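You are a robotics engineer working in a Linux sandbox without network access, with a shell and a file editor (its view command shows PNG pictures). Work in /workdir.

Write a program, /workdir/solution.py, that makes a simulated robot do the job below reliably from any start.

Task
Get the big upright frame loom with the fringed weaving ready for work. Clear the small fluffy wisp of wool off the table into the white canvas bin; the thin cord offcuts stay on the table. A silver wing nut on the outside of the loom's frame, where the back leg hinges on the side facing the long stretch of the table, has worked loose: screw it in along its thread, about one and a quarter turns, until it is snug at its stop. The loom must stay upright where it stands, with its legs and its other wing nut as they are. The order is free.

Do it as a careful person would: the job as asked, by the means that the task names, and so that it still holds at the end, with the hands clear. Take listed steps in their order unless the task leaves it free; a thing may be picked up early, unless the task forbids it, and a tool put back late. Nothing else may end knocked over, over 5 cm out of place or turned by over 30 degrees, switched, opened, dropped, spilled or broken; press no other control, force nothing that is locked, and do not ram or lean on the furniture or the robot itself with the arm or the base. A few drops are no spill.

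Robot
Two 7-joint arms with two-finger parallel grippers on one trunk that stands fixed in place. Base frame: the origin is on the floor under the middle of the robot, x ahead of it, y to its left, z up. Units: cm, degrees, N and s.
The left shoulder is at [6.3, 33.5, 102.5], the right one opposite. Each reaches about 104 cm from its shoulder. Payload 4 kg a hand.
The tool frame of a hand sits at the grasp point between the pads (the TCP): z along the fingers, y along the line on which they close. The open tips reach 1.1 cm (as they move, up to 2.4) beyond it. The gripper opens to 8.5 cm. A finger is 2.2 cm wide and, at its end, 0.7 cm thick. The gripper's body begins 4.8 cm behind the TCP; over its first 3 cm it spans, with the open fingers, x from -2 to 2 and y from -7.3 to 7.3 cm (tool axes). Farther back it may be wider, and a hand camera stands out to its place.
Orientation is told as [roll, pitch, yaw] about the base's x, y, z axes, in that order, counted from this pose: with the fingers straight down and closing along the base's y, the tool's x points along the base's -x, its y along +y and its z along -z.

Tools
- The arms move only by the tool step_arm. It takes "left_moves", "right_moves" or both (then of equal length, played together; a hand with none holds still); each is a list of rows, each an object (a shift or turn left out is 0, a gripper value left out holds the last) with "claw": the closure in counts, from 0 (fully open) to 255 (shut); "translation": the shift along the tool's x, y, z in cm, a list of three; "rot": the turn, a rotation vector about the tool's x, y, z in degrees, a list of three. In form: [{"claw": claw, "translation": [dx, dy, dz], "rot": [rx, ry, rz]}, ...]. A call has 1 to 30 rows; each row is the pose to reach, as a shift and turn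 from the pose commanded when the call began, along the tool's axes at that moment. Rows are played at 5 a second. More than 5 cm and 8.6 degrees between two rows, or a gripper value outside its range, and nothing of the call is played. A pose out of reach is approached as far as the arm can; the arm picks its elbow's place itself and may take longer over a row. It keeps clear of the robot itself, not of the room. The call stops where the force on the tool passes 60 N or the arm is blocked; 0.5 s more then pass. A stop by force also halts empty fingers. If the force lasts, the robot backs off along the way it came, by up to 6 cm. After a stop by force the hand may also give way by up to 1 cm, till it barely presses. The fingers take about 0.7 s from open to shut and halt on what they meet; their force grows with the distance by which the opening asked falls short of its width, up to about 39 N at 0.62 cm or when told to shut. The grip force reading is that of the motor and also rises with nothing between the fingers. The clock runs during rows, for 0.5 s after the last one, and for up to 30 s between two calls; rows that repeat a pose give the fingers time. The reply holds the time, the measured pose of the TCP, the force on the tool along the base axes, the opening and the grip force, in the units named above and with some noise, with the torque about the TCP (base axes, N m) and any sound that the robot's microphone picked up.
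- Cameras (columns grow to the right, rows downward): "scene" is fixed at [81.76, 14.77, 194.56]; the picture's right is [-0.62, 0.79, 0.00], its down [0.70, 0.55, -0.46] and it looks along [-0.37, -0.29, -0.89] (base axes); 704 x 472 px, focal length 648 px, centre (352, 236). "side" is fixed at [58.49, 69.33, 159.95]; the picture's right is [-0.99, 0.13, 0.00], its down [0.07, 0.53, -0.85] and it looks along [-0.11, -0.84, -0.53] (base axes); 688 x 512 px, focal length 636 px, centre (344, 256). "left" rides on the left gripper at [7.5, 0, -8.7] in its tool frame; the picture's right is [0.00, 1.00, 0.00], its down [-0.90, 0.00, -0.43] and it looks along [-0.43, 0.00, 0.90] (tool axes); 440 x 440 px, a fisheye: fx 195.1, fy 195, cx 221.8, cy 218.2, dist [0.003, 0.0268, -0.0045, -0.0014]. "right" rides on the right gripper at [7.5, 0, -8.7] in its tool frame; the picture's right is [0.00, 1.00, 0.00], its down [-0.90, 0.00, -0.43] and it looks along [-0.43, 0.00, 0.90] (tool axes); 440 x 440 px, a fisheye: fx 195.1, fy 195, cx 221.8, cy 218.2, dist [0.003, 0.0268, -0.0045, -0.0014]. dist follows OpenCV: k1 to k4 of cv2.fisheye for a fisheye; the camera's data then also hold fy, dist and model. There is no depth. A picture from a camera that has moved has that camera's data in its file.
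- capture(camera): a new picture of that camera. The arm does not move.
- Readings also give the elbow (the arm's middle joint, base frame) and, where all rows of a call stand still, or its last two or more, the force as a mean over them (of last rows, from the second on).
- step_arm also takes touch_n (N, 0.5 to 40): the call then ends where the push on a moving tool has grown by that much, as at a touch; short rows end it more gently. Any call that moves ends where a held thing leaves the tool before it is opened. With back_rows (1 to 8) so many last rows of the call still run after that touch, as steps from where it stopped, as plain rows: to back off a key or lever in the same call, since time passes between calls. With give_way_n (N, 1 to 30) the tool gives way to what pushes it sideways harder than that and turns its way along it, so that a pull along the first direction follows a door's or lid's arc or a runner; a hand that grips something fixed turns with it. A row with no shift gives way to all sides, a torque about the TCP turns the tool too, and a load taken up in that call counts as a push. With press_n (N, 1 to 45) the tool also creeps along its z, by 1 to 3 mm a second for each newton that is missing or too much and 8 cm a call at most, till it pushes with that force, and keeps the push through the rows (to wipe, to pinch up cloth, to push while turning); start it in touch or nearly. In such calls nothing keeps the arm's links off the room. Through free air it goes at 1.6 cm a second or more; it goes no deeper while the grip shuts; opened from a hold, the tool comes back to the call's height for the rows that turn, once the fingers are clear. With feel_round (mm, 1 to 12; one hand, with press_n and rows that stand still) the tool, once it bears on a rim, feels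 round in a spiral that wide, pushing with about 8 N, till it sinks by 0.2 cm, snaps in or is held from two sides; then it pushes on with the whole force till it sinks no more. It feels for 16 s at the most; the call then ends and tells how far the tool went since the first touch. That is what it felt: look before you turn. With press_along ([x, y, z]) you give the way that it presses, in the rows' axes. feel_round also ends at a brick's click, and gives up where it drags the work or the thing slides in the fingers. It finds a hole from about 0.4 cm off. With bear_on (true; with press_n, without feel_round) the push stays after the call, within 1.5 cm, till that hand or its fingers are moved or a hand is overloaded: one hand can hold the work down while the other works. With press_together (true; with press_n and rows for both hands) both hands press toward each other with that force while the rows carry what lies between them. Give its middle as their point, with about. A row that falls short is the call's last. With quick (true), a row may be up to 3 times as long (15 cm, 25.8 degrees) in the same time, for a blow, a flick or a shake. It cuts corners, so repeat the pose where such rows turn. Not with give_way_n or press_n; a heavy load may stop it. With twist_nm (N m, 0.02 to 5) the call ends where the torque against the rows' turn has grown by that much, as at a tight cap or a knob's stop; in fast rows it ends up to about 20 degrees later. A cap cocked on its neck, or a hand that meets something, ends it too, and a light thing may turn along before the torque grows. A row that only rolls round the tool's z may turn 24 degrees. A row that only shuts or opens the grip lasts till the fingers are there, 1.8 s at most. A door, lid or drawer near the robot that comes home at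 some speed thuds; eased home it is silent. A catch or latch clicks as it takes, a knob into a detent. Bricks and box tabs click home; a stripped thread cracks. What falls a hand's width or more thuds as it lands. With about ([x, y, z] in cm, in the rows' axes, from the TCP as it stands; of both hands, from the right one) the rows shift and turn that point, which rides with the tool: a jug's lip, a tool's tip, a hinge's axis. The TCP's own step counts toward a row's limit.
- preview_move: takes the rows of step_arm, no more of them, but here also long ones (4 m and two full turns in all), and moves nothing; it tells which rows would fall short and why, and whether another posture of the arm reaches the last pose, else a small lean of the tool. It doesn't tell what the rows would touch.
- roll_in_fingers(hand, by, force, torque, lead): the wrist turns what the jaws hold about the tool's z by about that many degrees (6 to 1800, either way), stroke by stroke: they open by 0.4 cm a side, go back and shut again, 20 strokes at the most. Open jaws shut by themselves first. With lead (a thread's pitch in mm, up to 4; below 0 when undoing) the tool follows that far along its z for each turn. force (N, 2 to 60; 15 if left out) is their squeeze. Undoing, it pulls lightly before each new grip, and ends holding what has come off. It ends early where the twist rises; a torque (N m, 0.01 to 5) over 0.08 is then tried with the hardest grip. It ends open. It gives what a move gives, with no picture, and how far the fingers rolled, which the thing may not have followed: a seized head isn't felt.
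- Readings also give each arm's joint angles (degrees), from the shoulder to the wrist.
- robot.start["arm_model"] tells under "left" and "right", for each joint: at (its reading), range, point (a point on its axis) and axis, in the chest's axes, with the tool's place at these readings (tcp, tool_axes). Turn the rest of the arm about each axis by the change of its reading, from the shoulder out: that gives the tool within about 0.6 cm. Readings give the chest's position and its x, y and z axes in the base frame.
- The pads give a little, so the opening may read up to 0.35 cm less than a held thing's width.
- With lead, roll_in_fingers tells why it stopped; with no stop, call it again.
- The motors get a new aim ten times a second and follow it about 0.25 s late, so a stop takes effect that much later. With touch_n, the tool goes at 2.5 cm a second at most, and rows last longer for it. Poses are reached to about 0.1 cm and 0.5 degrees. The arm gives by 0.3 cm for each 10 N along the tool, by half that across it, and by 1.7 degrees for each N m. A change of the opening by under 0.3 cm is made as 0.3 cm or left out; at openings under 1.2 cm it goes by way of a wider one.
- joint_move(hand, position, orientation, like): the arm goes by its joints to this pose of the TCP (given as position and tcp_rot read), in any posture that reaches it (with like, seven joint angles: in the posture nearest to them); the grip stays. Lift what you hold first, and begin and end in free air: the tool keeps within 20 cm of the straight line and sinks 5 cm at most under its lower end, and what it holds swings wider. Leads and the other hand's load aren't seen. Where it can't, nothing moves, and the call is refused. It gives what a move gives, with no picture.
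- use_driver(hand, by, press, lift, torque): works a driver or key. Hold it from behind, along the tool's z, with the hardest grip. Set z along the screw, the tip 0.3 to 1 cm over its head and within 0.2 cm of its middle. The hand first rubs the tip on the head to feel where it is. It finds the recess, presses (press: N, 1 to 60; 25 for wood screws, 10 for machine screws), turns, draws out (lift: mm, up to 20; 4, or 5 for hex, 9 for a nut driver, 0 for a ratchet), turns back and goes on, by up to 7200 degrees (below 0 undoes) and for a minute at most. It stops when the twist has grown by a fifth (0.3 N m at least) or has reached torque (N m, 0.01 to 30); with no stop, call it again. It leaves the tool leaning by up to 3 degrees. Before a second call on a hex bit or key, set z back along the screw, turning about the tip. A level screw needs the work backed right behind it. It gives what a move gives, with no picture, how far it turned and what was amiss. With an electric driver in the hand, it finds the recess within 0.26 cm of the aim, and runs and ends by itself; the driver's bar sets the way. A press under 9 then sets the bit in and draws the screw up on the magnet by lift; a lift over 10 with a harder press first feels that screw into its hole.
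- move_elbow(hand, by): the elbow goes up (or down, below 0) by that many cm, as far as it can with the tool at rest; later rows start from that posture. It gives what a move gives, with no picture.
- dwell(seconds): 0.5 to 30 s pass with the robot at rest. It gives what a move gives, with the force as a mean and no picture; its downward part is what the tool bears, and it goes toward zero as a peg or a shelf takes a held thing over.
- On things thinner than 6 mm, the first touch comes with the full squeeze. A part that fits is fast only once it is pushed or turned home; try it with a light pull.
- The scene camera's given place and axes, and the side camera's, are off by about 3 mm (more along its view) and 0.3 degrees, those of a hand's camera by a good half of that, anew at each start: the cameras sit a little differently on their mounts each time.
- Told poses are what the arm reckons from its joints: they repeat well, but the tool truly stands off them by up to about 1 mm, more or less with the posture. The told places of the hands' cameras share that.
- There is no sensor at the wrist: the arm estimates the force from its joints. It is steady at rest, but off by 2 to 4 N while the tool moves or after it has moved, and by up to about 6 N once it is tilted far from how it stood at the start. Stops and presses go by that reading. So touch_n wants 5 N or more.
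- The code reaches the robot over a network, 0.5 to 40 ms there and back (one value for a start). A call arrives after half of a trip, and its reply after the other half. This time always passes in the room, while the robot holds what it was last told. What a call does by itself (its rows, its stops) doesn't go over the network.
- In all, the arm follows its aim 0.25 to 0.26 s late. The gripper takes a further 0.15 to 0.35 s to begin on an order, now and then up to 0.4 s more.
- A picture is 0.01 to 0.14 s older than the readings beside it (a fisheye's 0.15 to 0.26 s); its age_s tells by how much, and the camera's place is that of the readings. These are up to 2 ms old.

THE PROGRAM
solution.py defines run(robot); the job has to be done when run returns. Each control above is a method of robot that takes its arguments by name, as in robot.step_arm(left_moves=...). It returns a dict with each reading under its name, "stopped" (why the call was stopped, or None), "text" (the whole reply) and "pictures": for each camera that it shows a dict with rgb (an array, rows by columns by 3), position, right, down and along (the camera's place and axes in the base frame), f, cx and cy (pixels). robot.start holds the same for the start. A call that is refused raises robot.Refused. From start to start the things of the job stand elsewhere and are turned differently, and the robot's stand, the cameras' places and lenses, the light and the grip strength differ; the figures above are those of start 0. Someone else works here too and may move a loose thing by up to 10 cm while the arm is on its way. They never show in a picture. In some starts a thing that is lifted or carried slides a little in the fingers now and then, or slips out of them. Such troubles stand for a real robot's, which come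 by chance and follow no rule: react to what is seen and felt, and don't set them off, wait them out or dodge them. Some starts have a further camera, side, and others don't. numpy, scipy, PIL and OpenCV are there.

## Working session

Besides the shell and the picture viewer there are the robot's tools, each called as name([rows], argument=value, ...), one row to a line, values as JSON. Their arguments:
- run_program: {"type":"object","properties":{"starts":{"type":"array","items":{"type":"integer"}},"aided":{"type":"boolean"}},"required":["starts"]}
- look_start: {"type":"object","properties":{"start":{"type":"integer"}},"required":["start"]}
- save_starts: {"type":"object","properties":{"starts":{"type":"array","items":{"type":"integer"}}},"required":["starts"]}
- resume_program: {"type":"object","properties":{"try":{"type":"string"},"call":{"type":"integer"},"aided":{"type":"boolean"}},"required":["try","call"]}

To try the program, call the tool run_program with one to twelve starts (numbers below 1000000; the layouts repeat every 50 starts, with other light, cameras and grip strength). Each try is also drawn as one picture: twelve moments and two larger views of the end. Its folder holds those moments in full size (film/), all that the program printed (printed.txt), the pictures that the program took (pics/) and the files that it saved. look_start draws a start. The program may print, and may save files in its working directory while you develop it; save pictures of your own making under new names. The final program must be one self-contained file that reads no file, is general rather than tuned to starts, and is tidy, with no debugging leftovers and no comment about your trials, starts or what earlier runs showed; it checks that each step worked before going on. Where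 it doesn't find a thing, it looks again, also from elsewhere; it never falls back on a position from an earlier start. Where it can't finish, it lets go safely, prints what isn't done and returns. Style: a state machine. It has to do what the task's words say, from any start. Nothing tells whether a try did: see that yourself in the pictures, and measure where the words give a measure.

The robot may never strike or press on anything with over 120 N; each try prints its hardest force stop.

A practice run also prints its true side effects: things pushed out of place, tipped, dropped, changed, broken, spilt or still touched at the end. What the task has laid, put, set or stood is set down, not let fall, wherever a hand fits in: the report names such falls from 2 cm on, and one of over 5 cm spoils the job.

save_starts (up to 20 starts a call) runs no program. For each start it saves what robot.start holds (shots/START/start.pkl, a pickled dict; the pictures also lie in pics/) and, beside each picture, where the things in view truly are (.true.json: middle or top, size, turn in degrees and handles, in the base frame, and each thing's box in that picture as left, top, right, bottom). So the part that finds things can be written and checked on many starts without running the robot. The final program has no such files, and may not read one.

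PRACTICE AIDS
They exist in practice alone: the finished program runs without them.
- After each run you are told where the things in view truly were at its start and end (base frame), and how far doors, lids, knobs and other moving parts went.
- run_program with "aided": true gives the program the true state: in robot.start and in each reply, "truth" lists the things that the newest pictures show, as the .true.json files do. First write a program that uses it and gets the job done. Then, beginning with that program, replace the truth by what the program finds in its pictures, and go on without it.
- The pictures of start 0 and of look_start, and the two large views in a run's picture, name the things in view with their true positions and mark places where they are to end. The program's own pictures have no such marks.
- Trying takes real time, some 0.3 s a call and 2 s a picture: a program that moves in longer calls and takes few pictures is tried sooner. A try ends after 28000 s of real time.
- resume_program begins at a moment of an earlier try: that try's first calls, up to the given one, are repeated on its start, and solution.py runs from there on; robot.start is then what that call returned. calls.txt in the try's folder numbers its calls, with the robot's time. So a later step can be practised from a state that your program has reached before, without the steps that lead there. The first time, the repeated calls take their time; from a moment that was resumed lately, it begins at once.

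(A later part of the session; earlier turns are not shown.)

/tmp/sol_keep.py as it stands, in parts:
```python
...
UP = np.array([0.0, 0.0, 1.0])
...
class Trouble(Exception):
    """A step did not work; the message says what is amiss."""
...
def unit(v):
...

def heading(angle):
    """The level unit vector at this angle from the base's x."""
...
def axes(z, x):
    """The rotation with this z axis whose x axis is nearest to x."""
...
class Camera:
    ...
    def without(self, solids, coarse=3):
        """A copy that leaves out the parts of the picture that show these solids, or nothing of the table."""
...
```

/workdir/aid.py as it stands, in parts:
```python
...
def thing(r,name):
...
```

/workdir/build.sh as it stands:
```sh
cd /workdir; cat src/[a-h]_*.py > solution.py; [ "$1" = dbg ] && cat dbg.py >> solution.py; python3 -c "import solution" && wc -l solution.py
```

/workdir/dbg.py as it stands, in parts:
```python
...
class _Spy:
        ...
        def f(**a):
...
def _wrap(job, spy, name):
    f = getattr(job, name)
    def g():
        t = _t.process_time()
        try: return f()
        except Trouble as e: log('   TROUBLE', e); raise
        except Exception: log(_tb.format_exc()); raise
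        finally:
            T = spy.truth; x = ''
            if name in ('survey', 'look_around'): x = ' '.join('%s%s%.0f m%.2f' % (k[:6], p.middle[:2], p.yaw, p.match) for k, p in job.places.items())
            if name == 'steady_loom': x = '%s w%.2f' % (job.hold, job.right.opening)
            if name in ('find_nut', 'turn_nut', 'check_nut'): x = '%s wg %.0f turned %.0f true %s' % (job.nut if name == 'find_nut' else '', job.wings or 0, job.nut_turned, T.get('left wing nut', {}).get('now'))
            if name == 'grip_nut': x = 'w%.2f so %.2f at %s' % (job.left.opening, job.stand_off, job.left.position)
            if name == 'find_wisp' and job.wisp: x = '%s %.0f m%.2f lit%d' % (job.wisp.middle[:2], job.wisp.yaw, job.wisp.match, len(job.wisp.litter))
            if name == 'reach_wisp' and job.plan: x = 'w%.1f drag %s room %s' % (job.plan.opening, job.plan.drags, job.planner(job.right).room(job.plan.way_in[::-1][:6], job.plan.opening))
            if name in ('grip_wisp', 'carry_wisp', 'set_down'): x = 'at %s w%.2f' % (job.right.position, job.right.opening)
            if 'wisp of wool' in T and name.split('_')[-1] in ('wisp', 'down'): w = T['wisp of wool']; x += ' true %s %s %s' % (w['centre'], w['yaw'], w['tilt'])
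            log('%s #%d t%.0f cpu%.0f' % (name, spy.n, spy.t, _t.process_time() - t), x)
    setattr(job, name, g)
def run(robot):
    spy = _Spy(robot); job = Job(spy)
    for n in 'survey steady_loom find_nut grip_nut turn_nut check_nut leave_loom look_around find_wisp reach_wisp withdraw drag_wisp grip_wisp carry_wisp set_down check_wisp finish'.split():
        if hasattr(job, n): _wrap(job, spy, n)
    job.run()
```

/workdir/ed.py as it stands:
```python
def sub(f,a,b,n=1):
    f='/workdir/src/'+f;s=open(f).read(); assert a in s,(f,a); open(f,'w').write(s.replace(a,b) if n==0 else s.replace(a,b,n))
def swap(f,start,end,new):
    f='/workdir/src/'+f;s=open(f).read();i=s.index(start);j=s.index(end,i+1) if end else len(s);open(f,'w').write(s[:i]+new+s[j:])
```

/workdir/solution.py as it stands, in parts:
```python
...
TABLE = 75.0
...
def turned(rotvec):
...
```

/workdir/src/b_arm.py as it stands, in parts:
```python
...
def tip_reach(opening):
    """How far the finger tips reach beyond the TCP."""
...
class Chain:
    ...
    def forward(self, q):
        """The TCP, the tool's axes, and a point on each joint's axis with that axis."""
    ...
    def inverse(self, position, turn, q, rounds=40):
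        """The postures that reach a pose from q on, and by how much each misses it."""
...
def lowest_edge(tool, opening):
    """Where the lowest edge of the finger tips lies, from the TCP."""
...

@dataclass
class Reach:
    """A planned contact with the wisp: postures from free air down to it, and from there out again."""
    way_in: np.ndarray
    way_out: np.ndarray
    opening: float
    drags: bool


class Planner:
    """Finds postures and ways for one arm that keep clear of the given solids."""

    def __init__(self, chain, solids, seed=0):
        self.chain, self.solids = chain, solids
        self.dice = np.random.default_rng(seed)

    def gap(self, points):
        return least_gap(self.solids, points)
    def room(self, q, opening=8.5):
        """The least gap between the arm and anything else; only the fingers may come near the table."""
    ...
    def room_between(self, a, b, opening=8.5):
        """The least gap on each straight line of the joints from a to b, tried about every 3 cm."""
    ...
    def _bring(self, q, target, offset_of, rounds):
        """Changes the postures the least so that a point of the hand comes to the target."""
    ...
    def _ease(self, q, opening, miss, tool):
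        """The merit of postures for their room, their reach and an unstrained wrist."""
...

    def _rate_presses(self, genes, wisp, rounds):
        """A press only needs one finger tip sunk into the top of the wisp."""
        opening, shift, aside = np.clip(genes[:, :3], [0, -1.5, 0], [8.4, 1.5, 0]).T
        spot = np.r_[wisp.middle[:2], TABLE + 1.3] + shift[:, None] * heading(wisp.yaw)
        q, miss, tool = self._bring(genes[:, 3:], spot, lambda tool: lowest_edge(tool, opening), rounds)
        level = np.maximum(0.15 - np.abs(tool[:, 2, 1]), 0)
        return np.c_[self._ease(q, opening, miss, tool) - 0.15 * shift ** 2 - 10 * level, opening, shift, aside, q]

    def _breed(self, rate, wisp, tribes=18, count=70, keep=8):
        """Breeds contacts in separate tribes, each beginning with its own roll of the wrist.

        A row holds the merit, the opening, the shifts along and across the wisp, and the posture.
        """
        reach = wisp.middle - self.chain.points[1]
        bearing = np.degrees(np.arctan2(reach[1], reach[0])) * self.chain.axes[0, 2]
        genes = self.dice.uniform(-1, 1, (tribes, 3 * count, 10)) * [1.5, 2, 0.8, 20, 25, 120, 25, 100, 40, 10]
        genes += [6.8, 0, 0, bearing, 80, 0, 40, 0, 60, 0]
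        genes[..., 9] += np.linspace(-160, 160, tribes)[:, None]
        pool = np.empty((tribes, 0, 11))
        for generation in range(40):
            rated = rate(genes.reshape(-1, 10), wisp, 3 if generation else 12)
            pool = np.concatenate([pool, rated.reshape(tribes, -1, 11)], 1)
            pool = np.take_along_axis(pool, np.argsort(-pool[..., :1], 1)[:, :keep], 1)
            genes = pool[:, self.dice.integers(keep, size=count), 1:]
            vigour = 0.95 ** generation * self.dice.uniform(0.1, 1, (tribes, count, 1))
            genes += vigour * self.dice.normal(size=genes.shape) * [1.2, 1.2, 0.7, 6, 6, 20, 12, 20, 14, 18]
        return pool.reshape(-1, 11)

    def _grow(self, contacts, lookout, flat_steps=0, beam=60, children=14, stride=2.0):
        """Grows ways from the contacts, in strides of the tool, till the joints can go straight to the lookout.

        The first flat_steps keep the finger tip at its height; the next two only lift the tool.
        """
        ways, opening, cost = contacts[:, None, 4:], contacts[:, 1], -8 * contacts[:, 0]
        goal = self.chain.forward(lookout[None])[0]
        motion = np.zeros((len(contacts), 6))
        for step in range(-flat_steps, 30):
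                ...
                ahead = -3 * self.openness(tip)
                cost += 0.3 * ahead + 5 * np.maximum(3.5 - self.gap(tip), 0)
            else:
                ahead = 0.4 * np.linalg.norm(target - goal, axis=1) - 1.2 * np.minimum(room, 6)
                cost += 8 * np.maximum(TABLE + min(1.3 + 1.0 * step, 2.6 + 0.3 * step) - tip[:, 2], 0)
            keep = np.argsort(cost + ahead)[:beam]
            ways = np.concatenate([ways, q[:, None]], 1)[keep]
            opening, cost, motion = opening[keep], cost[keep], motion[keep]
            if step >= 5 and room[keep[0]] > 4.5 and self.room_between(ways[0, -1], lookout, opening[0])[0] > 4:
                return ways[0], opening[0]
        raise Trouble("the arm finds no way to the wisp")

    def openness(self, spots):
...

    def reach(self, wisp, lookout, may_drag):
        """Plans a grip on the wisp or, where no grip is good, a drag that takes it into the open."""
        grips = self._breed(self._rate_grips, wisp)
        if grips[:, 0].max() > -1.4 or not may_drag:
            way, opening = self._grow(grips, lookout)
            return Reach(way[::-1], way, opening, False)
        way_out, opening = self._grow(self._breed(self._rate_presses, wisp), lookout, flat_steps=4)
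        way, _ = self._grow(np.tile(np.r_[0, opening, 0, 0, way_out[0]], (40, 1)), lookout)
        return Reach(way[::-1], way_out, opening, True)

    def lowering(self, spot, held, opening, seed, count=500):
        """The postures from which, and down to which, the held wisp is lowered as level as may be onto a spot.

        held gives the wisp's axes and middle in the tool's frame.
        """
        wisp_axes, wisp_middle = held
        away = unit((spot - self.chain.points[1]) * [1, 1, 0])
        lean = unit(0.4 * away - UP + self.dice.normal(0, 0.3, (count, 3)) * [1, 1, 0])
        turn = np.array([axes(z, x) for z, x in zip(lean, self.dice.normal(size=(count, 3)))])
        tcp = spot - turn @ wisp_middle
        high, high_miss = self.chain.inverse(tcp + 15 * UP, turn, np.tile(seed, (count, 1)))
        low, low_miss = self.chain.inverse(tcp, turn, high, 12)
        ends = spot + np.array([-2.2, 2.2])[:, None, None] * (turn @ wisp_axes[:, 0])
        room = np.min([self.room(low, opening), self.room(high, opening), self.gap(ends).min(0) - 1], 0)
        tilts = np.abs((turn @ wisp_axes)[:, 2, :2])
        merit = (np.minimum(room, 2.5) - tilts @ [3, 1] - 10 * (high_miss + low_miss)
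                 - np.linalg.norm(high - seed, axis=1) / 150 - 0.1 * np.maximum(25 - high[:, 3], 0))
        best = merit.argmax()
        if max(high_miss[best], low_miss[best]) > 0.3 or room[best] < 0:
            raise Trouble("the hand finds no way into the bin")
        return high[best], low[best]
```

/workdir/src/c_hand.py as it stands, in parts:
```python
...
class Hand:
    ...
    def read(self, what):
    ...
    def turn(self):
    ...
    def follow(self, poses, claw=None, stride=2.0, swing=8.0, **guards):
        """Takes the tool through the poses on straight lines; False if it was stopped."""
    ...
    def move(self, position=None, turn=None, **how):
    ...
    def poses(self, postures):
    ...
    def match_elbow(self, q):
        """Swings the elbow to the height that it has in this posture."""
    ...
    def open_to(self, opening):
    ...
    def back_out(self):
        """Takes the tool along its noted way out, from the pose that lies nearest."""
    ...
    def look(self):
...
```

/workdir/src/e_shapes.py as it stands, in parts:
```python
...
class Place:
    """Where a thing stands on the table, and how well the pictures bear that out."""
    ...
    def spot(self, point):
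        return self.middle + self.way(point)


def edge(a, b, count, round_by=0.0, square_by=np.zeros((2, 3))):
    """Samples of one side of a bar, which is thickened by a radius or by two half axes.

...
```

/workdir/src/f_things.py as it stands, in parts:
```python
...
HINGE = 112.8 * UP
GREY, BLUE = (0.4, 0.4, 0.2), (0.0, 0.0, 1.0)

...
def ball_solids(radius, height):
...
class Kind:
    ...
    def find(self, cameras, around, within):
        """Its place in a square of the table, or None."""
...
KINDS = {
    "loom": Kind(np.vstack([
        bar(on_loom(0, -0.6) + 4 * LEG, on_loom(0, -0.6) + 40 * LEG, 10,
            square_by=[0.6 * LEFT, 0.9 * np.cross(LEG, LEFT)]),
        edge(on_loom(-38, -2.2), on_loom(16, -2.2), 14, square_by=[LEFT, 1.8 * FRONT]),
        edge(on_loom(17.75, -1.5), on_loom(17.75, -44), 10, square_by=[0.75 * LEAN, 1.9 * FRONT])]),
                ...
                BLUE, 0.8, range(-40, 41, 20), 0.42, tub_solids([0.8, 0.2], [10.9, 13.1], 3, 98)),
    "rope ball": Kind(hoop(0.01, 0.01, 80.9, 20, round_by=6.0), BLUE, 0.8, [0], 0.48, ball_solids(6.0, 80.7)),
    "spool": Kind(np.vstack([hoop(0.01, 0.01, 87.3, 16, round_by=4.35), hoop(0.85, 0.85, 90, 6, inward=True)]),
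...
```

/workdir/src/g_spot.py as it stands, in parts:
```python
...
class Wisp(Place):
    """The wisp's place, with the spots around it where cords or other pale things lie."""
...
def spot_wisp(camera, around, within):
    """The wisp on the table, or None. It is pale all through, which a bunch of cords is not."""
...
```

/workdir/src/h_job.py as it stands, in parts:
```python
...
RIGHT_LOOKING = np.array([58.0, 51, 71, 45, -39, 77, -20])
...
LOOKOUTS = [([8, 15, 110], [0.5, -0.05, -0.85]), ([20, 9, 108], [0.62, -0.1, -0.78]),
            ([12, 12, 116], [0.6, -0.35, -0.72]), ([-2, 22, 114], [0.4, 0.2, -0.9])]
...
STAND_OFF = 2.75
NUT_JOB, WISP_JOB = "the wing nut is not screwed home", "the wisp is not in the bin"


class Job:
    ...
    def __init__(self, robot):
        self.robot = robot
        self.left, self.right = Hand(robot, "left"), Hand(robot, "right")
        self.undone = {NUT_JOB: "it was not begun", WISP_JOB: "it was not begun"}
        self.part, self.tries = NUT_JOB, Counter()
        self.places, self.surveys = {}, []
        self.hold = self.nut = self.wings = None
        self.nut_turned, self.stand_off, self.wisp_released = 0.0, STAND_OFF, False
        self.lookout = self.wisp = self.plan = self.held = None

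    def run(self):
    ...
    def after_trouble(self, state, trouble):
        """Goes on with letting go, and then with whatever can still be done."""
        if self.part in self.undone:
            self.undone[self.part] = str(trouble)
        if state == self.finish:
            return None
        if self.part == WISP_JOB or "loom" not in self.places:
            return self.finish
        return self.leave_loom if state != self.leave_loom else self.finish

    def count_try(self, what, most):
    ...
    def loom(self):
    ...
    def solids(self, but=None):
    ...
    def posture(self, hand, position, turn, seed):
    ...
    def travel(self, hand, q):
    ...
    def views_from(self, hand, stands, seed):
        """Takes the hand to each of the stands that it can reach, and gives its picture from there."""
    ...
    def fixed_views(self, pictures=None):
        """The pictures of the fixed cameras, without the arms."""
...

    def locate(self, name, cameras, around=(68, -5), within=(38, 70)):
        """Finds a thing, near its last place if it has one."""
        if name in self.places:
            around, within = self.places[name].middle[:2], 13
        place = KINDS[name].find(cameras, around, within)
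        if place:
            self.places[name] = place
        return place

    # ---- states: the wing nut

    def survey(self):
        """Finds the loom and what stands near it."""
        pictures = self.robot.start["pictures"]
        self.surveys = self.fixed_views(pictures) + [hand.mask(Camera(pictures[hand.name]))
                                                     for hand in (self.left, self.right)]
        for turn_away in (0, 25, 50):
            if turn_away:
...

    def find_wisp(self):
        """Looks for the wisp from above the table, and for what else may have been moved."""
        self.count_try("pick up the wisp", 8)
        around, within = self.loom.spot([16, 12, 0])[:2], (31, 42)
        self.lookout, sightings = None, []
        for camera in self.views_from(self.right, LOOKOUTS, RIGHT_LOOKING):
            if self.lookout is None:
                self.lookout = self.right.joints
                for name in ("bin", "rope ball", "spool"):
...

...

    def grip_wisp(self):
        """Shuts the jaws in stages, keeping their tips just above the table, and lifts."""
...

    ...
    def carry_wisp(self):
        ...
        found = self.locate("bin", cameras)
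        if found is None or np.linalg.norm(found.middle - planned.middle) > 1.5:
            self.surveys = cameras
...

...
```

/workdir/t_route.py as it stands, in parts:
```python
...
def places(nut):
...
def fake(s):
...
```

View /tmp/a.png

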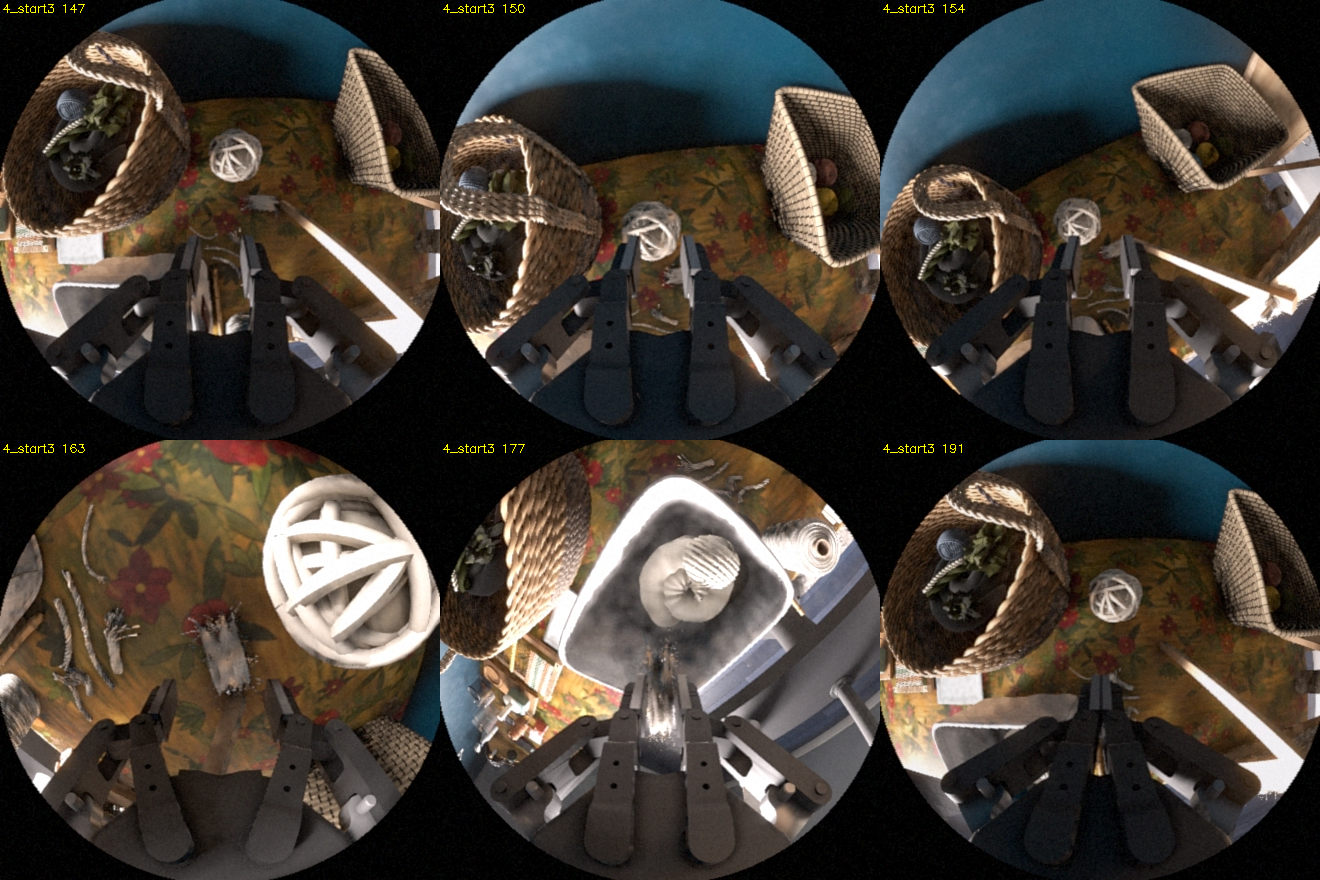

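```bash
cd /workdir; python3 - <<'E'
from ed import *
swap('b_arm.py','@dataclass\nclass Reach','class Planner','''@dataclass
class Reach:
    """A planned contact: postures from free air down to it, along the table, and from there out again."""
    way_in: np.ndarray
    slide: np.ndarray
    way_out: np.ndarray
    opening: float


''')
swap('b_arm.py','    def _breed(','    def _grow(','''    def _breed(self, rate, thing, tribes=18, count=70, keep=8):
        """Breeds contacts in separate tribes, each beginning with its own roll of the wrist; the best comes first.

        A row holds the merit, the opening, two shifts of the contact, and the posture.
        """
        reach = thing.middle - self.chain.points[1]
        bearing = np.degrees(np.arctan2(reach[1], reach[0])) * self.chain.axes[0, 2]
        genes = self.dice.uniform(-1, 1, (tribes, 3 * count, 10)) * [1.5, 2, 0.8, 20, 25, 120, 25, 100, 40, 10]
        genes += [6.8, 0, 0, bearing, 80, 0, 40, 0, 60, 0]
        genes[..., 9] += np.linspace(-160, 160, tribes)[:, None]
        pool = np.empty((tribes, 0, 11))
        for generation in range(40):
            rated = rate(genes.reshape(-1, 10), thing, 3 if generation else 12)
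            pool = np.concatenate([pool, rated.reshape(tribes, -1, 11)], 1)
            pool = np.take_along_axis(pool, np.argsort(-pool[..., :1], 1)[:, :keep], 1)
            genes = pool[:, self.dice.integers(keep, size=count), 1:]
            vigour = 0.95 ** generation * self.dice.uniform(0.1, 1, (tribes, count, 1))
            genes += vigour * self.dice.normal(size=genes.shape) * [1.2, 1.2, 0.7, 6, 6, 20, 12, 20, 14, 18]
        return pool.reshape(-1, 11)[np.argsort(-pool[..., 0].ravel())]

''')
sub('b_arm.py','''            if step >= 5 and room[keep[0]] > 4.5 and self.room_between(ways[0, -1], lookout, opening[0])[0] > 4:
                return ways[0], opening[0]
        raise Trouble("the arm finds no way to the wisp")
''','''            if step >= 5 and room[keep[0]] > 4.5:
                if step >= 10 or self.room_between(ways[0, -1], lookout, opening[0])[0] > 4:
                    return ways[0], opening[0]
        return None, None
''')
swap('b_arm.py','    def reach(','    def lowering','''    def _way_from(self, q, opening, lookout):
        return self._grow(np.tile(np.r_[0, opening, 0, 0, q], (40, 1)), lookout)[0]

    def _checked(self, way_back, slide, way_out, opening, after=None):
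        """The plan, if both of its ways were found and touch nothing."""
        if way_back is not None and way_out is not None:
            if min(self.room(way_back, opening).min(), (after or self).room(way_out, opening).min()) > 0.2:
                return Reach(way_back[::-1], slide, way_out, opening)
        return None

    def grips(self, wisp):
        return self._breed(self._rate_grips, wisp)

    def grip(self, grips, lookout):
        """Plans the way to one of the best of these grips."""
        way, opening = self._grow(grips, lookout)
        return self._checked(way, [], way, opening)

    def drag(self, wisp, lookout, steps=4):
        """Plans to drag the wisp into the open with one finger tip."""
        presses = self._breed(self._rate_presses, wisp)
        way, opening = self._grow(presses, lookout, steps) if presses[0, 0] > 0.3 else (None, None)
        if way is None:
            return None
        return self._checked(self._way_from(way[0], opening, lookout), way[1:steps + 1], way[steps:], opening)

    def shove(self, middle, radius, shift, after, lookout, gap=1.3):
        """Plans to push a ball along the table, nested against the side of both fingers so that it cannot turn.

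        after is the planner for the room with the ball shifted.
        """
        way = unit(shift)

        def rate(genes, _, rounds):
            opening, deeper, aside = np.clip(genes[:, :3], [4.5, -2, 0], [7, 2, 0]).T

            def nest(tool):
                out = np.sign(tool[..., 0] @ way) * (1.1 + np.sqrt(radius ** 2 - opening ** 2 / 4) + gap)
                return tool[..., 0] * out[:, None] + tool[..., 2] * (tip_reach(opening) - 1.7 - 0.3 * deeper)[:, None]

            q, miss, tool = self._bring(genes[:, 3:], middle, nest, rounds)
            end, end_miss = self.chain.inverse(middle - nest(tool) + shift, tool, q, 3)
            astray = np.degrees(np.arcsin(np.clip(np.abs(tool[..., 0] @ np.c_[np.cross(way, UP), UP]), 0, 1)))
            merit = np.minimum(self._ease(q, opening, miss, tool), after._ease(end, opening, end_miss, tool))
            return np.c_[merit - ((astray / [12, 35]) ** 2).sum(1), opening, deeper, aside, q]

        merit, opening, _, _, *q = self._breed(rate, Place(middle, 0))[0]
        if merit < -1:
            return None
        tcp, tool = self.chain.forward(np.array([q]))[:2]
        slide = self.chain.inverse(tcp + [shift + gap * way, shift], tool, np.array([q, q]))[0]
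        return self._checked(self._way_from(q, opening, lookout), slide,
                             after._way_from(slide[1], opening, lookout), opening, after)

''')
sub('f_things.py','GREY, BLUE =','BALL_RADIUS, BALL_HEIGHT = 5.9, 80.7\nGREY, BLUE =')
sub('f_things.py','0.48, ball_solids(6.0, 80.7)),','0.48,\n                      ball_solids(BALL_RADIUS, BALL_HEIGHT)),')
swap('h_job.py','    def locate(','    # ---- states: the wing','''    def locate(self, name, cameras, around=(68, -5), within=(38, 70)):
        """Finds a thing. Once known, it is sought near its place, and only a clear match counts as a move."""
        kind, known = KINDS[name], self.places.get(name)
        place = kind.find(cameras, *((known.middle[:2], 13) if known else (around, within)))
        if place and known and place.distance(known) > 2.5 and place.match < kind.least_match + 0.15:
            return None
        if place:
            self.places[name] = place
        return place

''')
sub('e_shapes.py','''        return self.middle + self.way(point)
''','''        return self.middle + self.way(point)

    def distance(self, other):
        return np.linalg.norm(self.middle - other.middle)
''')
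swap('h_job.py','    def find_wisp','    def grip_wisp','''    def look_out(self):
        """Takes the right hand from one lookout to the next, and gives the picture from each.

        From the first it also sees whether one of the loose things has been moved.
        """
        self.right.open_to(8.5)
        for index, camera in enumerate(self.views_from(self.right, LOOKOUTS, RIGHT_LOOKING)):
            if index == 0:
                self.lookout, self.fixed = self.right.joints, self.fixed_views()
                for name in ("bin", "rope ball", "spool"):
                    self.locate(name, [camera, *self.fixed])
            yield camera
        if self.lookout is None:
            raise Trouble("the hand cannot look over the table")

    def find_wisp(self):
        """Looks for the wisp on the table till it is seen well. After it was set down, it must be gone."""
        self.count_try("pick up the wisp", 12)
        around, within = self.loom.spot([16, 12, 0])[:2], (31, 42)
        sightings = []
        for camera in self.look_out():
            sightings.append(spot_wisp(camera.without(self.solids()), around, within))
            if sightings[-1] and sightings[-1].match > 0.85:
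                break
        else:
            sightings += [spot_wisp(camera.without(self.solids()), around, within) for camera in self.fixed]
        self.wisp = max(filter(None, sightings), key=lambda wisp: wisp.match, default=None)
        if self.wisp:
            self.wisp_released = False
            return self.choose_reach
        if not self.wisp_released:
            raise Trouble("it is not to be seen on the table")
        del self.undone[WISP_JOB]
        return self.return_ball

    def choose_reach(self):
        """Grips the wisp if there is a fair grip; if not, drags it into the open or pushes the rope ball aside."""
        planner = self.planner(self.right)
        grips, self.plan = planner.grips(self.wisp), None
        if grips[0, 0] < FAIR_GRIP:
            self.plan, self.then = self.tries["drag"] < 4 and planner.drag(self.wisp, self.lookout), self.drag_wisp
            if not self.plan and "rope ball" in self.places and BALL_JOB not in self.undone:
                self.plan, self.then = self.ball_aside(grips[0, 0]), self.push_ball
        if not self.plan:
            self.plan, self.then = planner.grip(grips, self.lookout), self.grip_wisp
        return self.reach_in if self.plan else self.find_wisp

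    def shoving(self, shift):
        """The planner for the room as it would be with the rope ball shifted, and a way to plan that push."""
        ball = self.places["rope ball"]
        after = self.planner(self.right, "rope ball", KINDS["rope ball"].solids(Place(ball.middle + shift, 0)))
        return after, lambda: self.planner(self.right).shove(ball.spot(BALL_HEIGHT * UP), BALL_RADIUS, shift,
                                                             after, self.lookout)

    def ball_aside(self, merit_now):
        """Plans the push of the rope ball, away from the wisp, that makes for the best grip."""
        ball, choices = self.places["rope ball"], []
        for shift in 7 * heading(np.arange(0, 360, 20)):
            free = self.planner(self.right, "rope ball").gap(ball.spot(shift + BALL_HEIGHT * UP)) > BALL_RADIUS + 1
            if free and unit(shift) @ unit(ball.middle - self.wisp.middle) > 0.3:
                after, plan = self.shoving(shift)
                choices.append((after.grips(self.wisp)[0, 0], shift, plan))
        for merit, self.ball_shift, plan in sorted(choices, key=lambda choice: -choice[0]):
            if merit > max(FAIR_GRIP, merit_now + 1) and (reach := plan()):
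                return reach
        return None

    def reach_in(self):
        """Takes the hand along the planned way; just short of the wisp it looks whether that still lies there."""
        hand, way = self.right, self.plan.way_in
        self.travel(hand, way[0])
        hand.open_to(self.plan.opening)
        hand.way_out = hand.poses(way[::-1])
        for first in range(0, len(way) - 4, 4):
            hand.match_elbow(way[first])
            if not hand.follow(hand.poses(way[:-3][first + 1:first + 5]), touch_n=12):
                return self.withdraw
        hand.match_elbow(way[-4])
        if self.then != self.push_ball:
            seen = spot_wisp(hand.look().without(self.solids()), self.wisp.middle[:2], 12)
            if seen and seen.distance(self.wisp) > 1.5:
                return self.withdraw
        if not hand.follow(hand.poses(way[-3:]), stride=1, touch_n=12):
            return self.withdraw
        hand.way_out = hand.poses(self.plan.way_out)
        return self.then

    def withdraw(self):
        self.right.back_out()
        return self.find_wisp if WISP_JOB in self.undone else self.return_ball

    def drag_wisp(self):
        self.tries["drag"] += 1
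        self.right.follow(self.right.poses(self.plan.slide), stride=1)
        return self.withdraw

    def push_ball(self):
        ball = self.places["rope ball"]
        if BALL_JOB not in self.undone:
            self.undone[BALL_JOB], self.ball_home = "it was pushed aside", ball
        self.right.follow(self.right.poses(self.plan.slide), stride=0.5)
        self.places["rope ball"] = Place(ball.middle + self.ball_shift, 0)
        return self.withdraw

    def return_ball(self):
        """Pushes the rope ball back, if it had to be moved, till it is seen where it stood."""
        self.part = BALL_JOB
        if BALL_JOB not in self.undone:
            return self.finish
        next(self.look_out())
        self.ball_shift = self.ball_home.middle - self.places["rope ball"].middle
        if np.linalg.norm(self.ball_shift) < 2.5:
            del self.undone[BALL_JOB]
            return self.finish
        self.count_try("push the rope ball back", 4)
        self.plan, self.then = self.shoving(self.ball_shift)[1](), self.push_ball
        return self.reach_in if self.plan else self.return_ball

''')
sub('h_job.py','''NUT_JOB, WISP_JOB = "the wing nut is not screwed home", "the wisp is not in the bin"
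''','''FAIR_GRIP = -1.4
NUT_JOB = "the wing nut is not screwed home"
WISP_JOB = "the wisp is not in the bin"
BALL_JOB = "the rope ball is not back in its place"
''')
sub('h_job.py','''        self.lookout = self.wisp = self.plan = self.held = None
''','''        self.lookout = self.fixed = self.wisp = self.plan = self.then = self.held = None
        self.ball_home = self.ball_shift = None
''')
sub('h_job.py','if self.part == WISP_JOB or "loom"','if self.part != NUT_JOB or "loom"')
sub('h_job.py','np.linalg.norm(found.middle - planned.middle) > 1.5','found.distance(planned) > 1.5')
s=open('dbg.py').read()
s=s.replace("find_wisp reach_wisp","find_wisp choose_reach reach_in push_ball return_ball")
s=s.replace("if name == 'reach_wisp' and job.plan: x = 'w%.1f drag %s room %s' % (job.plan.opening, job.plan.drags,","if name in ('push_ball', 'return_ball', 'find_wisp') and BALL_JOB in job.undone or name == 'return_ball' and job.ball_home: b = T.get('ball of cotton rope', {}); x += ' ball %s true %s %s %s' % (job.places['rope ball'].middle[:2], b.get('centre'), b.get('yaw'), b.get('tilt'))\n            if name == 'choose_reach' and job.plan: x = 'w%.1f %s room %s' % (job.plan.opening, job.then.__name__,")
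s=s.replace("    setattr(job, name, g)","    g.__name__ = name; setattr(job, name, g)")
open('dbg.py','w').write(s)
E
bash build.sh dbg
cat > t_plan.py <<'E'
import sys,time
from t_route import *
def desc(ch,g,c,yaw):
    p,R=(x[0] for x in ch.forward(g.way_in[-1:])[:2]);pin=p+R[:,2]*(tip_reach(g.opening)-.9)
    return 'sl%.0f sk%.0f t%.0f sh%.1f'%(np.degrees(np.arcsin(abs(R[2,1]))),np.degrees(np.arcsin(abs(unit(R[:2,1])@heading(yaw)[:2]))),np.degrees(np.arccos(-R[2,2])),(pin-c)@heading(yaw))
def setup(s):
    j,d,T=fake(s);w=T['wisp of wool'];p,z=LOOKOUTS[0];j.lookout=lo=j.posture(j.right,j.loom.spot(p),axes(z,UP),RIGHT_LOOKING)
    j.wisp=Wisp(np.array(w['centre']),w['yaw'],1,np.zeros((0,3)))
    return j,j.wisp,lo
def play(j,tag):
    ch=j.right.chain;w=j.wisp;f=lambda way,n:' '.join('%.1f'%x for x in j.planner(j.right).room(way,g.opening)[:n])
    for k in range(5):
        j.tries['x']+=1;t=time.time();j.choose_reach();g=j.plan;print(tag,(w.middle-j.loom.middle)[:2],'%.0f'%w.yaw,j.loom.middle[:2],'%.0fs'%(time.time()-t),end=' ')
        if not g: print('NONE');continue
        print(j.then.__name__,'n%d w%.1f'%(len(g.way_in),g.opening),f(g.way_in[::-1],5),desc(ch,g,w.middle,w.yaw),end=' ')
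        if j.then==j.grip_wisp: print(flush=True);break
        if j.then==j.drag_wisp:
            j.tries['drag']+=1;p,R=ch.forward(np.array([g.way_in[-1],g.slide[-1]]))[:2];dd=np.diff(p+lowest_edge(R,[g.opening]*2),axis=0)[0];print(f(g.slide,8),dd);w.middle=w.middle+dd*.45
        else:
            b=j.ball_home=j.places['rope ball'];j.undone[BALL_JOB]=1;j.places['rope ball']=Place(b.middle+j.ball_shift,0);print(j.ball_shift,f(g.way_out,5),(ch.forward(g.way_in[-1:])[1][0][:,0]*10))
    if j.ball_home:
        sh=j.ball_home.middle-j.places['rope ball'].middle;g=j.shoving(sh)[1]()
        print(tag,'back',g and (g.opening,f(g.way_in[::-1],5),desc(ch,g,w.middle,0),ch.forward(g.way_in[-1:])[1][0][:,0]*10))
if __name__=='__main__':
  for s in map(int,sys.argv[1:]): play(setup(s)[0],s)
E
export OMP_NUM_THREADS=1; python3 t_plan.py 5 21 12 > /tmp/1 & python3 t_plan.py 23 19 32; wait; cat /tmp/1
```

```text
1445 solution.py
23 [39.  8.] -147 [ 61. -19.] 8s NONE
23 [39.  8.] -147 [ 61. -19.] 8s NONE
23 [39.  8.] -147 [ 61. -19.] 9s NONE
23 [39.  8.] -147 [ 61. -19.] 8s NONE
23 [39.  8.] -147 [ 61. -19.] 7s NONE
19 [17. -9.] 7 [ 61. -14.] 11s NONE
19 [17. -9.] 7 [ 61. -14.] 9s NONE
19 [17. -9.] 7 [ 61. -14.] 9s NONE
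19 [17. -9.] 7 [ 61. -14.] 10s NONE
19 [17. -9.] 7 [ 61. -14.] 10s NONE
32 [20. -4.] -124 [ 61. -14.] 7s drag_wisp n7 w8.4 1.4 1.3 1.1 1.6 2.7 sl32 sk38 t33 sh1.2 1.7 1.8 2.0 2.0 [ 6. -5.  0.]
32 [23. -6.] -124 [ 61. -14.] 4s grip_wisp n8 w8.4 1.4 1.9 2.2 2.3 2.7 sl7 sk63 t34 sh0.0 
5 [38. 10.] -120 [ 56. -19.] 8s NONE
5 [38. 10.] -120 [ 56. -19.] 8s NONE
5 [38. 10.] -120 [ 56. -19.] 9s NONE
5 [38. 10.] -120 [ 56. -19.] 7s NONE
5 [38. 10.] -120 [ 56. -19.] 7s NONE
21 [39.  8.] 42 [ 56. -24.] 7s NONE
21 [39.  8.] 42 [ 56. -24.] 7s NONE
21 [39.  8.] 42 [ 56. -24.] 7s NONE
21 [39.  8.] 42 [ 56. -24.] 7s NONE
21 [39.  8.] 42 [ 56. -24.] 7s NONE
12 [17. -6.] -165 [ 56. -14.] 7s drag_wisp n7 w8.4 1.5 1.2 0.7 1.1 1.7 sl9 sk83 t24 sh-4.8 1.3 1.4 2.7 2.4 [ 7. -1. -0.]
12 [21. -6.] -165 [ 56. -14.] 4s grip_wisp n7 w8.4 1.0 1.4 1.7 2.0 2.6 sl11 sk50 t25 sh-0.9 
```

```bash
cd /workdir; python3 - <<'E'
from ed import *
sub('h_job.py','unit(shift) @ unit(ball.middle - self.wisp.middle) > 0.3','unit(shift) @ unit((ball.middle - self.wisp.middle) * [1, 1, 0]) > 0.3')
E
bash build.sh dbg; cat > t19.py <<'E'
from t_plan import *
j,w,lo=setup(int(sys.argv[1]));ch=j.right.chain;n=j.loom.middle
for seed in range(3):
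    pl=Planner(ch,j.solids(),seed);g=pl._breed(pl._rate_presses,w);way,o=pl._grow(g,lo,4)
    sh=lambda way:print('None' if way is None else (len(way),' '.join('%.1f'%x for x in pl.room(way,o)),way[0],way[-1]))
    sh(way)
    if way is not None: sh(pl._way_from(way[0],o,lo))
E
export OMP_NUM_THREADS=1; python3 t_plan.py 5 21 23 > /tmp/1 & python3 t19.py 19; wait; cat /tmp/1
```

```text
1445 solution.py
None
None
None
5 [38. 10.] -120 [ 56. -19.] 30s push_ball n7 w5.0 1.1 0.8 0.8 1.4 2.6 sl17 sk86 t29 sh6.1 [-5.  4.  0.] 1.1 2.2 3.2 4.0 4.9 [ 7. -6.  4.]
5 [38. 10.] -120 [ 56. -19.] 4s grip_wisp n10 w7.5 1.8 2.1 2.4 2.9 3.9 sl3 sk45 t40 sh0.0 
5 back (np.float64(4.5), '1.1 1.7 1.9 2.5 3.0', 'sl20 sk40 t20 sh-22.1', array([ 8., -6.,  0.]))
21 [39.  8.] 42 [ 56. -24.] 29s push_ball n7 w5.1 1.1 0.8 0.8 1.6 2.2 sl18 sk77 t26 sh-5.8 [-5.  4.  0.] 1.1 2.2 3.1 3.6 4.3 [ 7. -6.  3.]
21 [39.  8.] 42 [ 56. -24.] 3s grip_wisp n9 w6.8 3.2 3.5 4.0 4.2 4.4 sl4 sk33 t37 sh-0.2 
21 back (np.float64(4.5003625975324315), '1.1 1.7 1.9 2.3 3.0', 'sl20 sk40 t20 sh-22.8', array([ 8., -6., -0.]))
23 [39.  8.] -147 [ 61. -19.] 30s push_ball n7 w6.7 1.1 0.8 1.0 2.0 3.3 sl20 sk64 t36 sh6.7 [-5.  4.  0.] 1.1 2.2 3.3 4.0 5.4 [ 6. -6.  5.]
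23 [39.  8.] -147 [ 61. -19.] 3s grip_wisp n9 w6.4 1.2 1.5 1.7 2.8 3.5 sl4 sk26 t50 sh0.6 
23 back (np.float64(4.5), '1.1 1.4 1.6 2.2 2.9', 'sl20 sk38 t21 sh-23.0', array([ 8., -6.,  1.]))
```

```bash
cd /workdir; grep -n -A12 "for az\|moved along" runs/016_start13/solution.py | tail -32 | cut -c1-200; python3 - <<'E'
from ed import *
swap('b_arm.py','    def _rate_presses(','    def _breed(','')
swap('b_arm.py','    def _grow(','    def lowering','''    def _grow(self, contacts, lookout, beam=60, children=14, stride=2.0):
        """Grows ways from the contacts into free air, in strides of the tool of which the first two only lift it.

        Gives the best way and its opening, or None twice if that way would touch something.
        """
        ways, opening, cost = contacts[:, None, 4:], contacts[:, 1], -8 * contacts[:, 0]
        goal = self.chain.forward(lookout[None])[0]
        motion = np.zeros((len(contacts), 6))
        for step in range(24):
            ways, opening, cost, before = (np.repeat(x, children, 0) for x in (ways, opening, cost, motion))
            tcp, tool = self.chain.forward(ways[:, -1])[:2]
            motion = before + self.dice.normal(size=before.shape) * [0.4, 0.4, 0.4, 1.8, 1.8, 1.8]
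            if step < 2:
                lift = motion[:, :3] + (UP - tool[..., 2]) * (0.2 if step else 0.7)
                motion = np.c_[lift - tool[..., 1] * np.sum(lift * tool[..., 1], 1, keepdims=True), 0 * lift]
            motion = np.c_[unit(motion[:, :3]), np.clip(motion[:, 3:], -4, 4)]
            next_tool = turned(motion[:, 3:]) @ tool
            tip = tcp + lowest_edge(tool, opening) + stride * motion[:, :3]
            target = tip - lowest_edge(next_tool, opening)
            q, miss = self.chain.inverse(target, next_tool, ways[:, -1], 4)
            room = self.room(q, opening)
            cost = (cost + 3 * np.maximum(min(1.4 + 0.2 * step, 4.5) - room, 0) ** 2
                    + 25 * np.maximum(0.9 - room, 0) + 30 * np.maximum(miss - 0.1, 0)
                    + 0.6 * np.sum((motion - before)[:, :3] ** 2, 1) + 0.004 * np.sum((q - ways[:, -1]) ** 2, 1)
                    + 8 * np.maximum(TABLE + min(1.3 + 1.0 * step, 2.6 + 0.3 * step) - tip[:, 2], 0))
            ahead = 0.4 * np.linalg.norm(target - goal, axis=1) - 1.2 * np.minimum(room, 6)
            keep = np.argsort(cost + ahead)[:beam]
            ways = np.concatenate([ways, q[:, None]], 1)[keep]
            opening, cost, motion = opening[keep], cost[keep], motion[keep]
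            if step >= 5 and room[keep[0]] > 4.5 and self.room(ways[0], opening[0]).min() > 0.2:
                if step >= 10 or self.room_between(ways[0, -1], lookout, opening[0])[0] > 4:
                    return ways[0], opening[0]
        return None, None

    def grips(self, wisp):
        return self._breed(self._rate_grips, wisp)

    def grip(self, grips, lookout):
        """Plans the way to one of the best of these grips, or None."""
        way, opening = self._grow(grips, lookout)
        return None if way is None else Reach(way[::-1], [], way, opening)

    def _slide(self, contact, middle, shift, overshoot, after, lookout):
        """Plans a straight stroke along the table, or None; after is the planner for the room as it is then.

        contact gives for some genes the opening, the posture, its miss, the tool's axes and what they lack.
        """
        def rate(genes, _, rounds):
            opening, q, miss, tool, lack = contact(genes, rounds)
            merit, tcp, later = self._ease(q, opening, miss, tool), self.chain.forward(q)[0], q
            for share in (0.5, 1):
                later, miss = self.chain.inverse(tcp + share * shift, tool, later, 2)
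                merit = np.minimum(merit, (after if share == 1 or not overshoot else self).ease(later, opening, miss))
            return np.c_[merit - lack, opening, genes[:, 1:3], q]

''')
E
git -C /workdir status 2>/dev/null | head -1
```

```text
400:      for az,press in((-63,4),(117,4),(27,4),(207,4),(-63,9),(117,9)):
401-        c,yaw,_=W();R=R0@turned(rv)
402-        if R[0,2]<-.05: R=R0@turned(A(rv)*[-1,1,1])
403-        t=tip_reach(w);off=R[:,2]*t-R[:,0]*1.1*np.tanh(5*R[2,0])-R[:,1]*(w/2+.5)*np.tanh(8*R[2,1])
404-        p=c*[1,1,0]+UP*77.3-off
405-        H.move(p+UP*3,R,claw=claw_for(w));H.move(p+UP*.6);H.wait();f0=H.read('wrist_force')[2]
406-        for k in range(12):
407-            H.move(H.aim-UP*.15);H.wait();f=H.read('wrist_force')[2]-f0
408-            if f>press: break
409-        z=H.position[2]+off[2];za=H.aim[2]+off[2]
410-        H.move(H.aim+heading(az)*3,stride=.5);f2=H.read('wrist_force');H.move(H.aim+UP*4);c2,y2,_=W()
411:        log('w',w,rv,'az',az,'F %.1f z %.2f aim %.2f'%(f,z,za),f2,'moved along %.1f across %.1f turn %.0f'%((c2-c)@heading(az),(c2-c)@heading(az+90),y2-yaw))
```

```bash
cd /workdir; python3 - <<'E'
from ed import *
swap('b_arm.py','    def _slide(','    def lowering','''    def _slide(self, contact, thing, shift, overshoot, after, lookout):
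        """Plans a straight stroke along the table, or None; after is the planner for the room as it is then.

        For rows of genes, contact gives the opening, the posture, its miss, the tool's axes and a fault.
        """
        def rate(genes, _, rounds):
            opening, q, miss, tool, fault = contact(genes, rounds)
            merit, tcp, later = self._ease(q, opening, miss, tool), self.chain.forward(q)[0], q
            for share in (0.5, 1):
                later, miss = self.chain.inverse(tcp + share * shift, tool, later, 2)
                merit = np.minimum(merit, after._ease(later, opening, miss, tool))
            return np.c_[merit - fault, opening, np.clip(genes[:, 1:3], -2, 2), q]

        best = self._breed(rate, thing, tribes=12)[0]
        if best[0] < -0.8:
            return None
        opening, q = best[1], best[None, 4:]
        tcp, tool = self.chain.forward(q)[:2]
        slide = self.chain.inverse(tcp + [shift + overshoot * unit(shift), shift], tool, np.vstack([q, q]))[0]
        way_back, way_out = (planner._grow(np.tile(np.r_[best[:4], posture], (40, 1)), lookout)[0]
                             for planner, posture in ((self, q[0]), (after, slide[1])))
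        return None if way_back is None or way_out is None else Reach(way_back[::-1], slide, way_out, opening)

    def drag(self, wisp, shift, lookout):
        """Plans to drag the wisp with one finger tip sunk into its top."""
        def contact(genes, rounds):
            opening, along = np.clip(genes[:, :2], [0, -1.5], [8.4, 1.5]).T
            spot = np.r_[wisp.middle[:2], TABLE + 0.8] + along[:, None] * heading(wisp.yaw)
            q, miss, tool = self._bring(genes[:, 3:], spot, lambda tool: lowest_edge(tool, opening), rounds)
            return opening, q, miss, tool, 0.15 * along ** 2 + 10 * np.maximum(0.15 - np.abs(tool[:, 2, 1]), 0)

        return self._slide(contact, wisp, 1.3 * shift, 0, self, lookout)

    def shove(self, ball, shift, after, lookout, gap=1.3):
        """Plans to push the rope ball, nested against the side of both fingers so that it cannot turn."""
        way = unit(shift)

        def contact(genes, rounds):
            opening, deeper = np.clip(genes[:, :2], [4.5, -2], [7, 2]).T

            def nest(tool):
                out = np.sign(tool[..., 0] @ way) * (1.1 + np.sqrt(BALL_RADIUS ** 2 - opening ** 2 / 4) + gap)
                return tool[..., 0] * out[:, None] + tool[..., 2] * (tip_reach(opening) - 1.7 - 0.3 * deeper)[:, None]

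            q, miss, tool = self._bring(genes[:, 3:], ball.spot(BALL_HEIGHT * UP), nest, rounds)
            astray = tool[..., 0] @ np.c_[np.cross(way, UP), UP]
            return opening, q, miss, tool, astray ** 2 @ [23, 3]

        return self._slide(contact, ball, shift, gap, after, lookout)

''')
swap('h_job.py','    def choose_reach','    def reach_in','''    def choose_reach(self):
        """Grips the wisp if there is a fair grip; if not, first makes for a better one."""
        planner = self.planner(self.right)
        grips, self.plan = planner.grips(self.wisp), None
        if grips[0, 0] < FAIR_GRIP:
            self.make_room(planner, max(FAIR_GRIP, grips[0, 0] + 0.7))
        if not self.plan:
            self.plan, self.then = planner.grip(grips, self.lookout), self.grip_wisp
        return self.reach_in if self.plan else self.find_wisp

    def make_room(self, planner, least_merit):
        """Plans to drag the wisp into the open or, where no finger gets at it, to push the rope ball aside."""
        ways = heading(np.arange(0, 360, 30) + 10 * self.tries.total())
        drags = [(planner.grips(replace(self.wisp, middle=self.wisp.middle + shift))[0, 0], shift)
                 for shift in 6 * ways if planner.gap(self.wisp.middle + shift) > 5 and self.tries["drag"] < 4]
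        for merit, shift in sorted(drags, key=lambda drag: -drag[0])[:4]:
            self.plan, self.then = merit > least_merit and planner.drag(self.wisp, shift, self.lookout), self.drag_wisp
            if self.plan:
                return
        if "rope ball" in self.places and BALL_JOB not in self.undone:
            ball, others = self.places["rope ball"], self.planner(self.right, "rope ball")
            away = unit((ball.middle - self.wisp.middle) * [1, 1, 0])
            shoves = [(self.with_ball_shifted(shift).grips(self.wisp)[0, 0], shift) for shift in 7 * ways
                      if unit(shift) @ away > 0.3 and others.gap(ball.spot(shift + BALL_HEIGHT * UP)) > BALL_RADIUS + 1]
            for merit, shift in sorted(shoves, key=lambda shove: -shove[0]):
                if merit > least_merit and self.plan_shove(shift):
                    return

    def with_ball_shifted(self, shift):
        ball = Place(self.places["rope ball"].middle + shift, 0)
        return self.planner(self.right, "rope ball", KINDS["rope ball"].solids(ball))

    def plan_shove(self, shift):
        self.plan = self.planner(self.right).shove(self.places["rope ball"], shift,
                                                   self.with_ball_shifted(shift), self.lookout)
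        self.ball_shift, self.then = shift, self.push_ball
        return self.plan

''')
sub('h_job.py','''        self.ball_shift = self.ball_home.middle - self.places["rope ball"].middle
        if np.linalg.norm(self.ball_shift) < 2.5:''','''        shift = self.ball_home.middle - self.places["rope ball"].middle
        if np.linalg.norm(shift) < 2.5:''')
sub('h_job.py','''        self.plan, self.then = self.shoving(self.ball_shift)[1](), self.push_ball
        return self.reach_in if self.plan else self.return_ball''','''        return self.reach_in if self.plan_shove(shift) else self.return_ball''')
E
sed -i 's/g=j.shoving(sh)\[1\]()/g=j.plan_shove(sh)/; s/dd\*.45/dd*.6/' t_plan.py; bash build.sh dbg
export OMP_NUM_THREADS=1; python3 t_plan.py 5 21 12 > /tmp/1 & python3 t_plan.py 23 19 32; wait; cat /tmp/1
```

```text
1431 solution.py
23 [39.  8.] -147 [ 61. -19.] 39s push_ball n7 w6.6 1.1 0.9 1.1 1.8 2.7 sl12 sk46 t37 sh4.8 [-7.  2.  0.] 1.1 2.3 2.6 3.8 4.6 [ 8. -3.  6.]
23 [39.  8.] -147 [ 61. -19.] 3s grip_wisp n8 w6.1 0.8 1.2 1.6 2.2 3.6 sl5 sk24 t49 sh0.6 
23 back (np.float64(4.556158116741566), '1.1 1.8 2.5 2.9 3.2', 'sl13 sk18 t15 sh-25.4', array([ 9., -3.,  1.]))
19 [17. -9.] 7 [ 61. -14.] 62s NONE
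19 [17. -9.] 7 [ 61. -14.] 60s NONE
19 [17. -9.] 7 [ 61. -14.] 37s drag_wisp n19 w0.0 0.8 0.5 0.3 0.7 1.0 sl44 sk87 t52 sh-1.2 1.0 1.0 [-7.  4.  0.]
19 [13. -7.] 7 [ 61. -14.] 4s grip_wisp n16 w6.0 1.2 1.0 0.9 1.7 1.6 sl7 sk33 t47 sh-1.4 
32 [20. -4.] -124 [ 61. -14.] 30s drag_wisp n7 w8.3 0.5 0.8 1.4 2.2 3.0 sl43 sk36 t44 sh-0.6 0.6 0.6 [ 1. -8.  0.]
32 [21. -8.] -124 [ 61. -14.] 3s grip_wisp n9 w7.9 0.9 1.2 1.4 1.6 2.0 sl10 sk50 t33 sh-0.2 
5 [38. 10.] -120 [ 56. -19.] 42s push_ball n7 w4.9 1.1 1.0 1.1 2.1 3.1 sl10 sk76 t29 sh4.0 [-7.  2.  0.] 1.1 2.5 3.1 3.7 4.6 [ 8. -3.  5.]
5 [38. 10.] -120 [ 56. -19.] 3s grip_wisp n9 w7.3 1.6 1.8 2.3 3.0 4.0 sl4 sk43 t39 sh-0.1 
5 back (np.float64(4.5), '1.1 1.9 2.7 3.3 4.0', 'sl8 sk20 t8 sh-24.6', array([ 9., -3.,  0.]))
21 [39.  8.] 42 [ 56. -24.] 63s push_ball n7 w4.9 1.1 1.1 1.2 2.0 3.4 sl12 sk58 t28 sh-3.5 [-7.  2.  0.] 1.1 2.4 3.3 4.0 4.4 [ 9. -3.  4.]
21 [39.  8.] 42 [ 56. -24.] 3s grip_wisp n10 w6.4 2.9 3.2 3.7 4.0 4.7 sl4 sk31 t37 sh0.1 
21 back (np.float64(4.5), '1.1 1.9 2.6 3.4 4.4', 'sl5 sk20 t5 sh-25.4', array([ 9., -3.,  0.]))
12 [17. -6.] -165 [ 56. -14.] 29s drag_wisp n8 w8.4 0.7 1.1 1.0 1.6 2.0 sl13 sk71 t30 sh-5.1 0.7 0.7 [ 8.  1. -0.]
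12 [22. -5.] -165 [ 56. -14.] 3s grip_wisp n7 w8.0 1.2 1.6 1.7 1.7 2.5 sl7 sk50 t24 sh-0.4 
```

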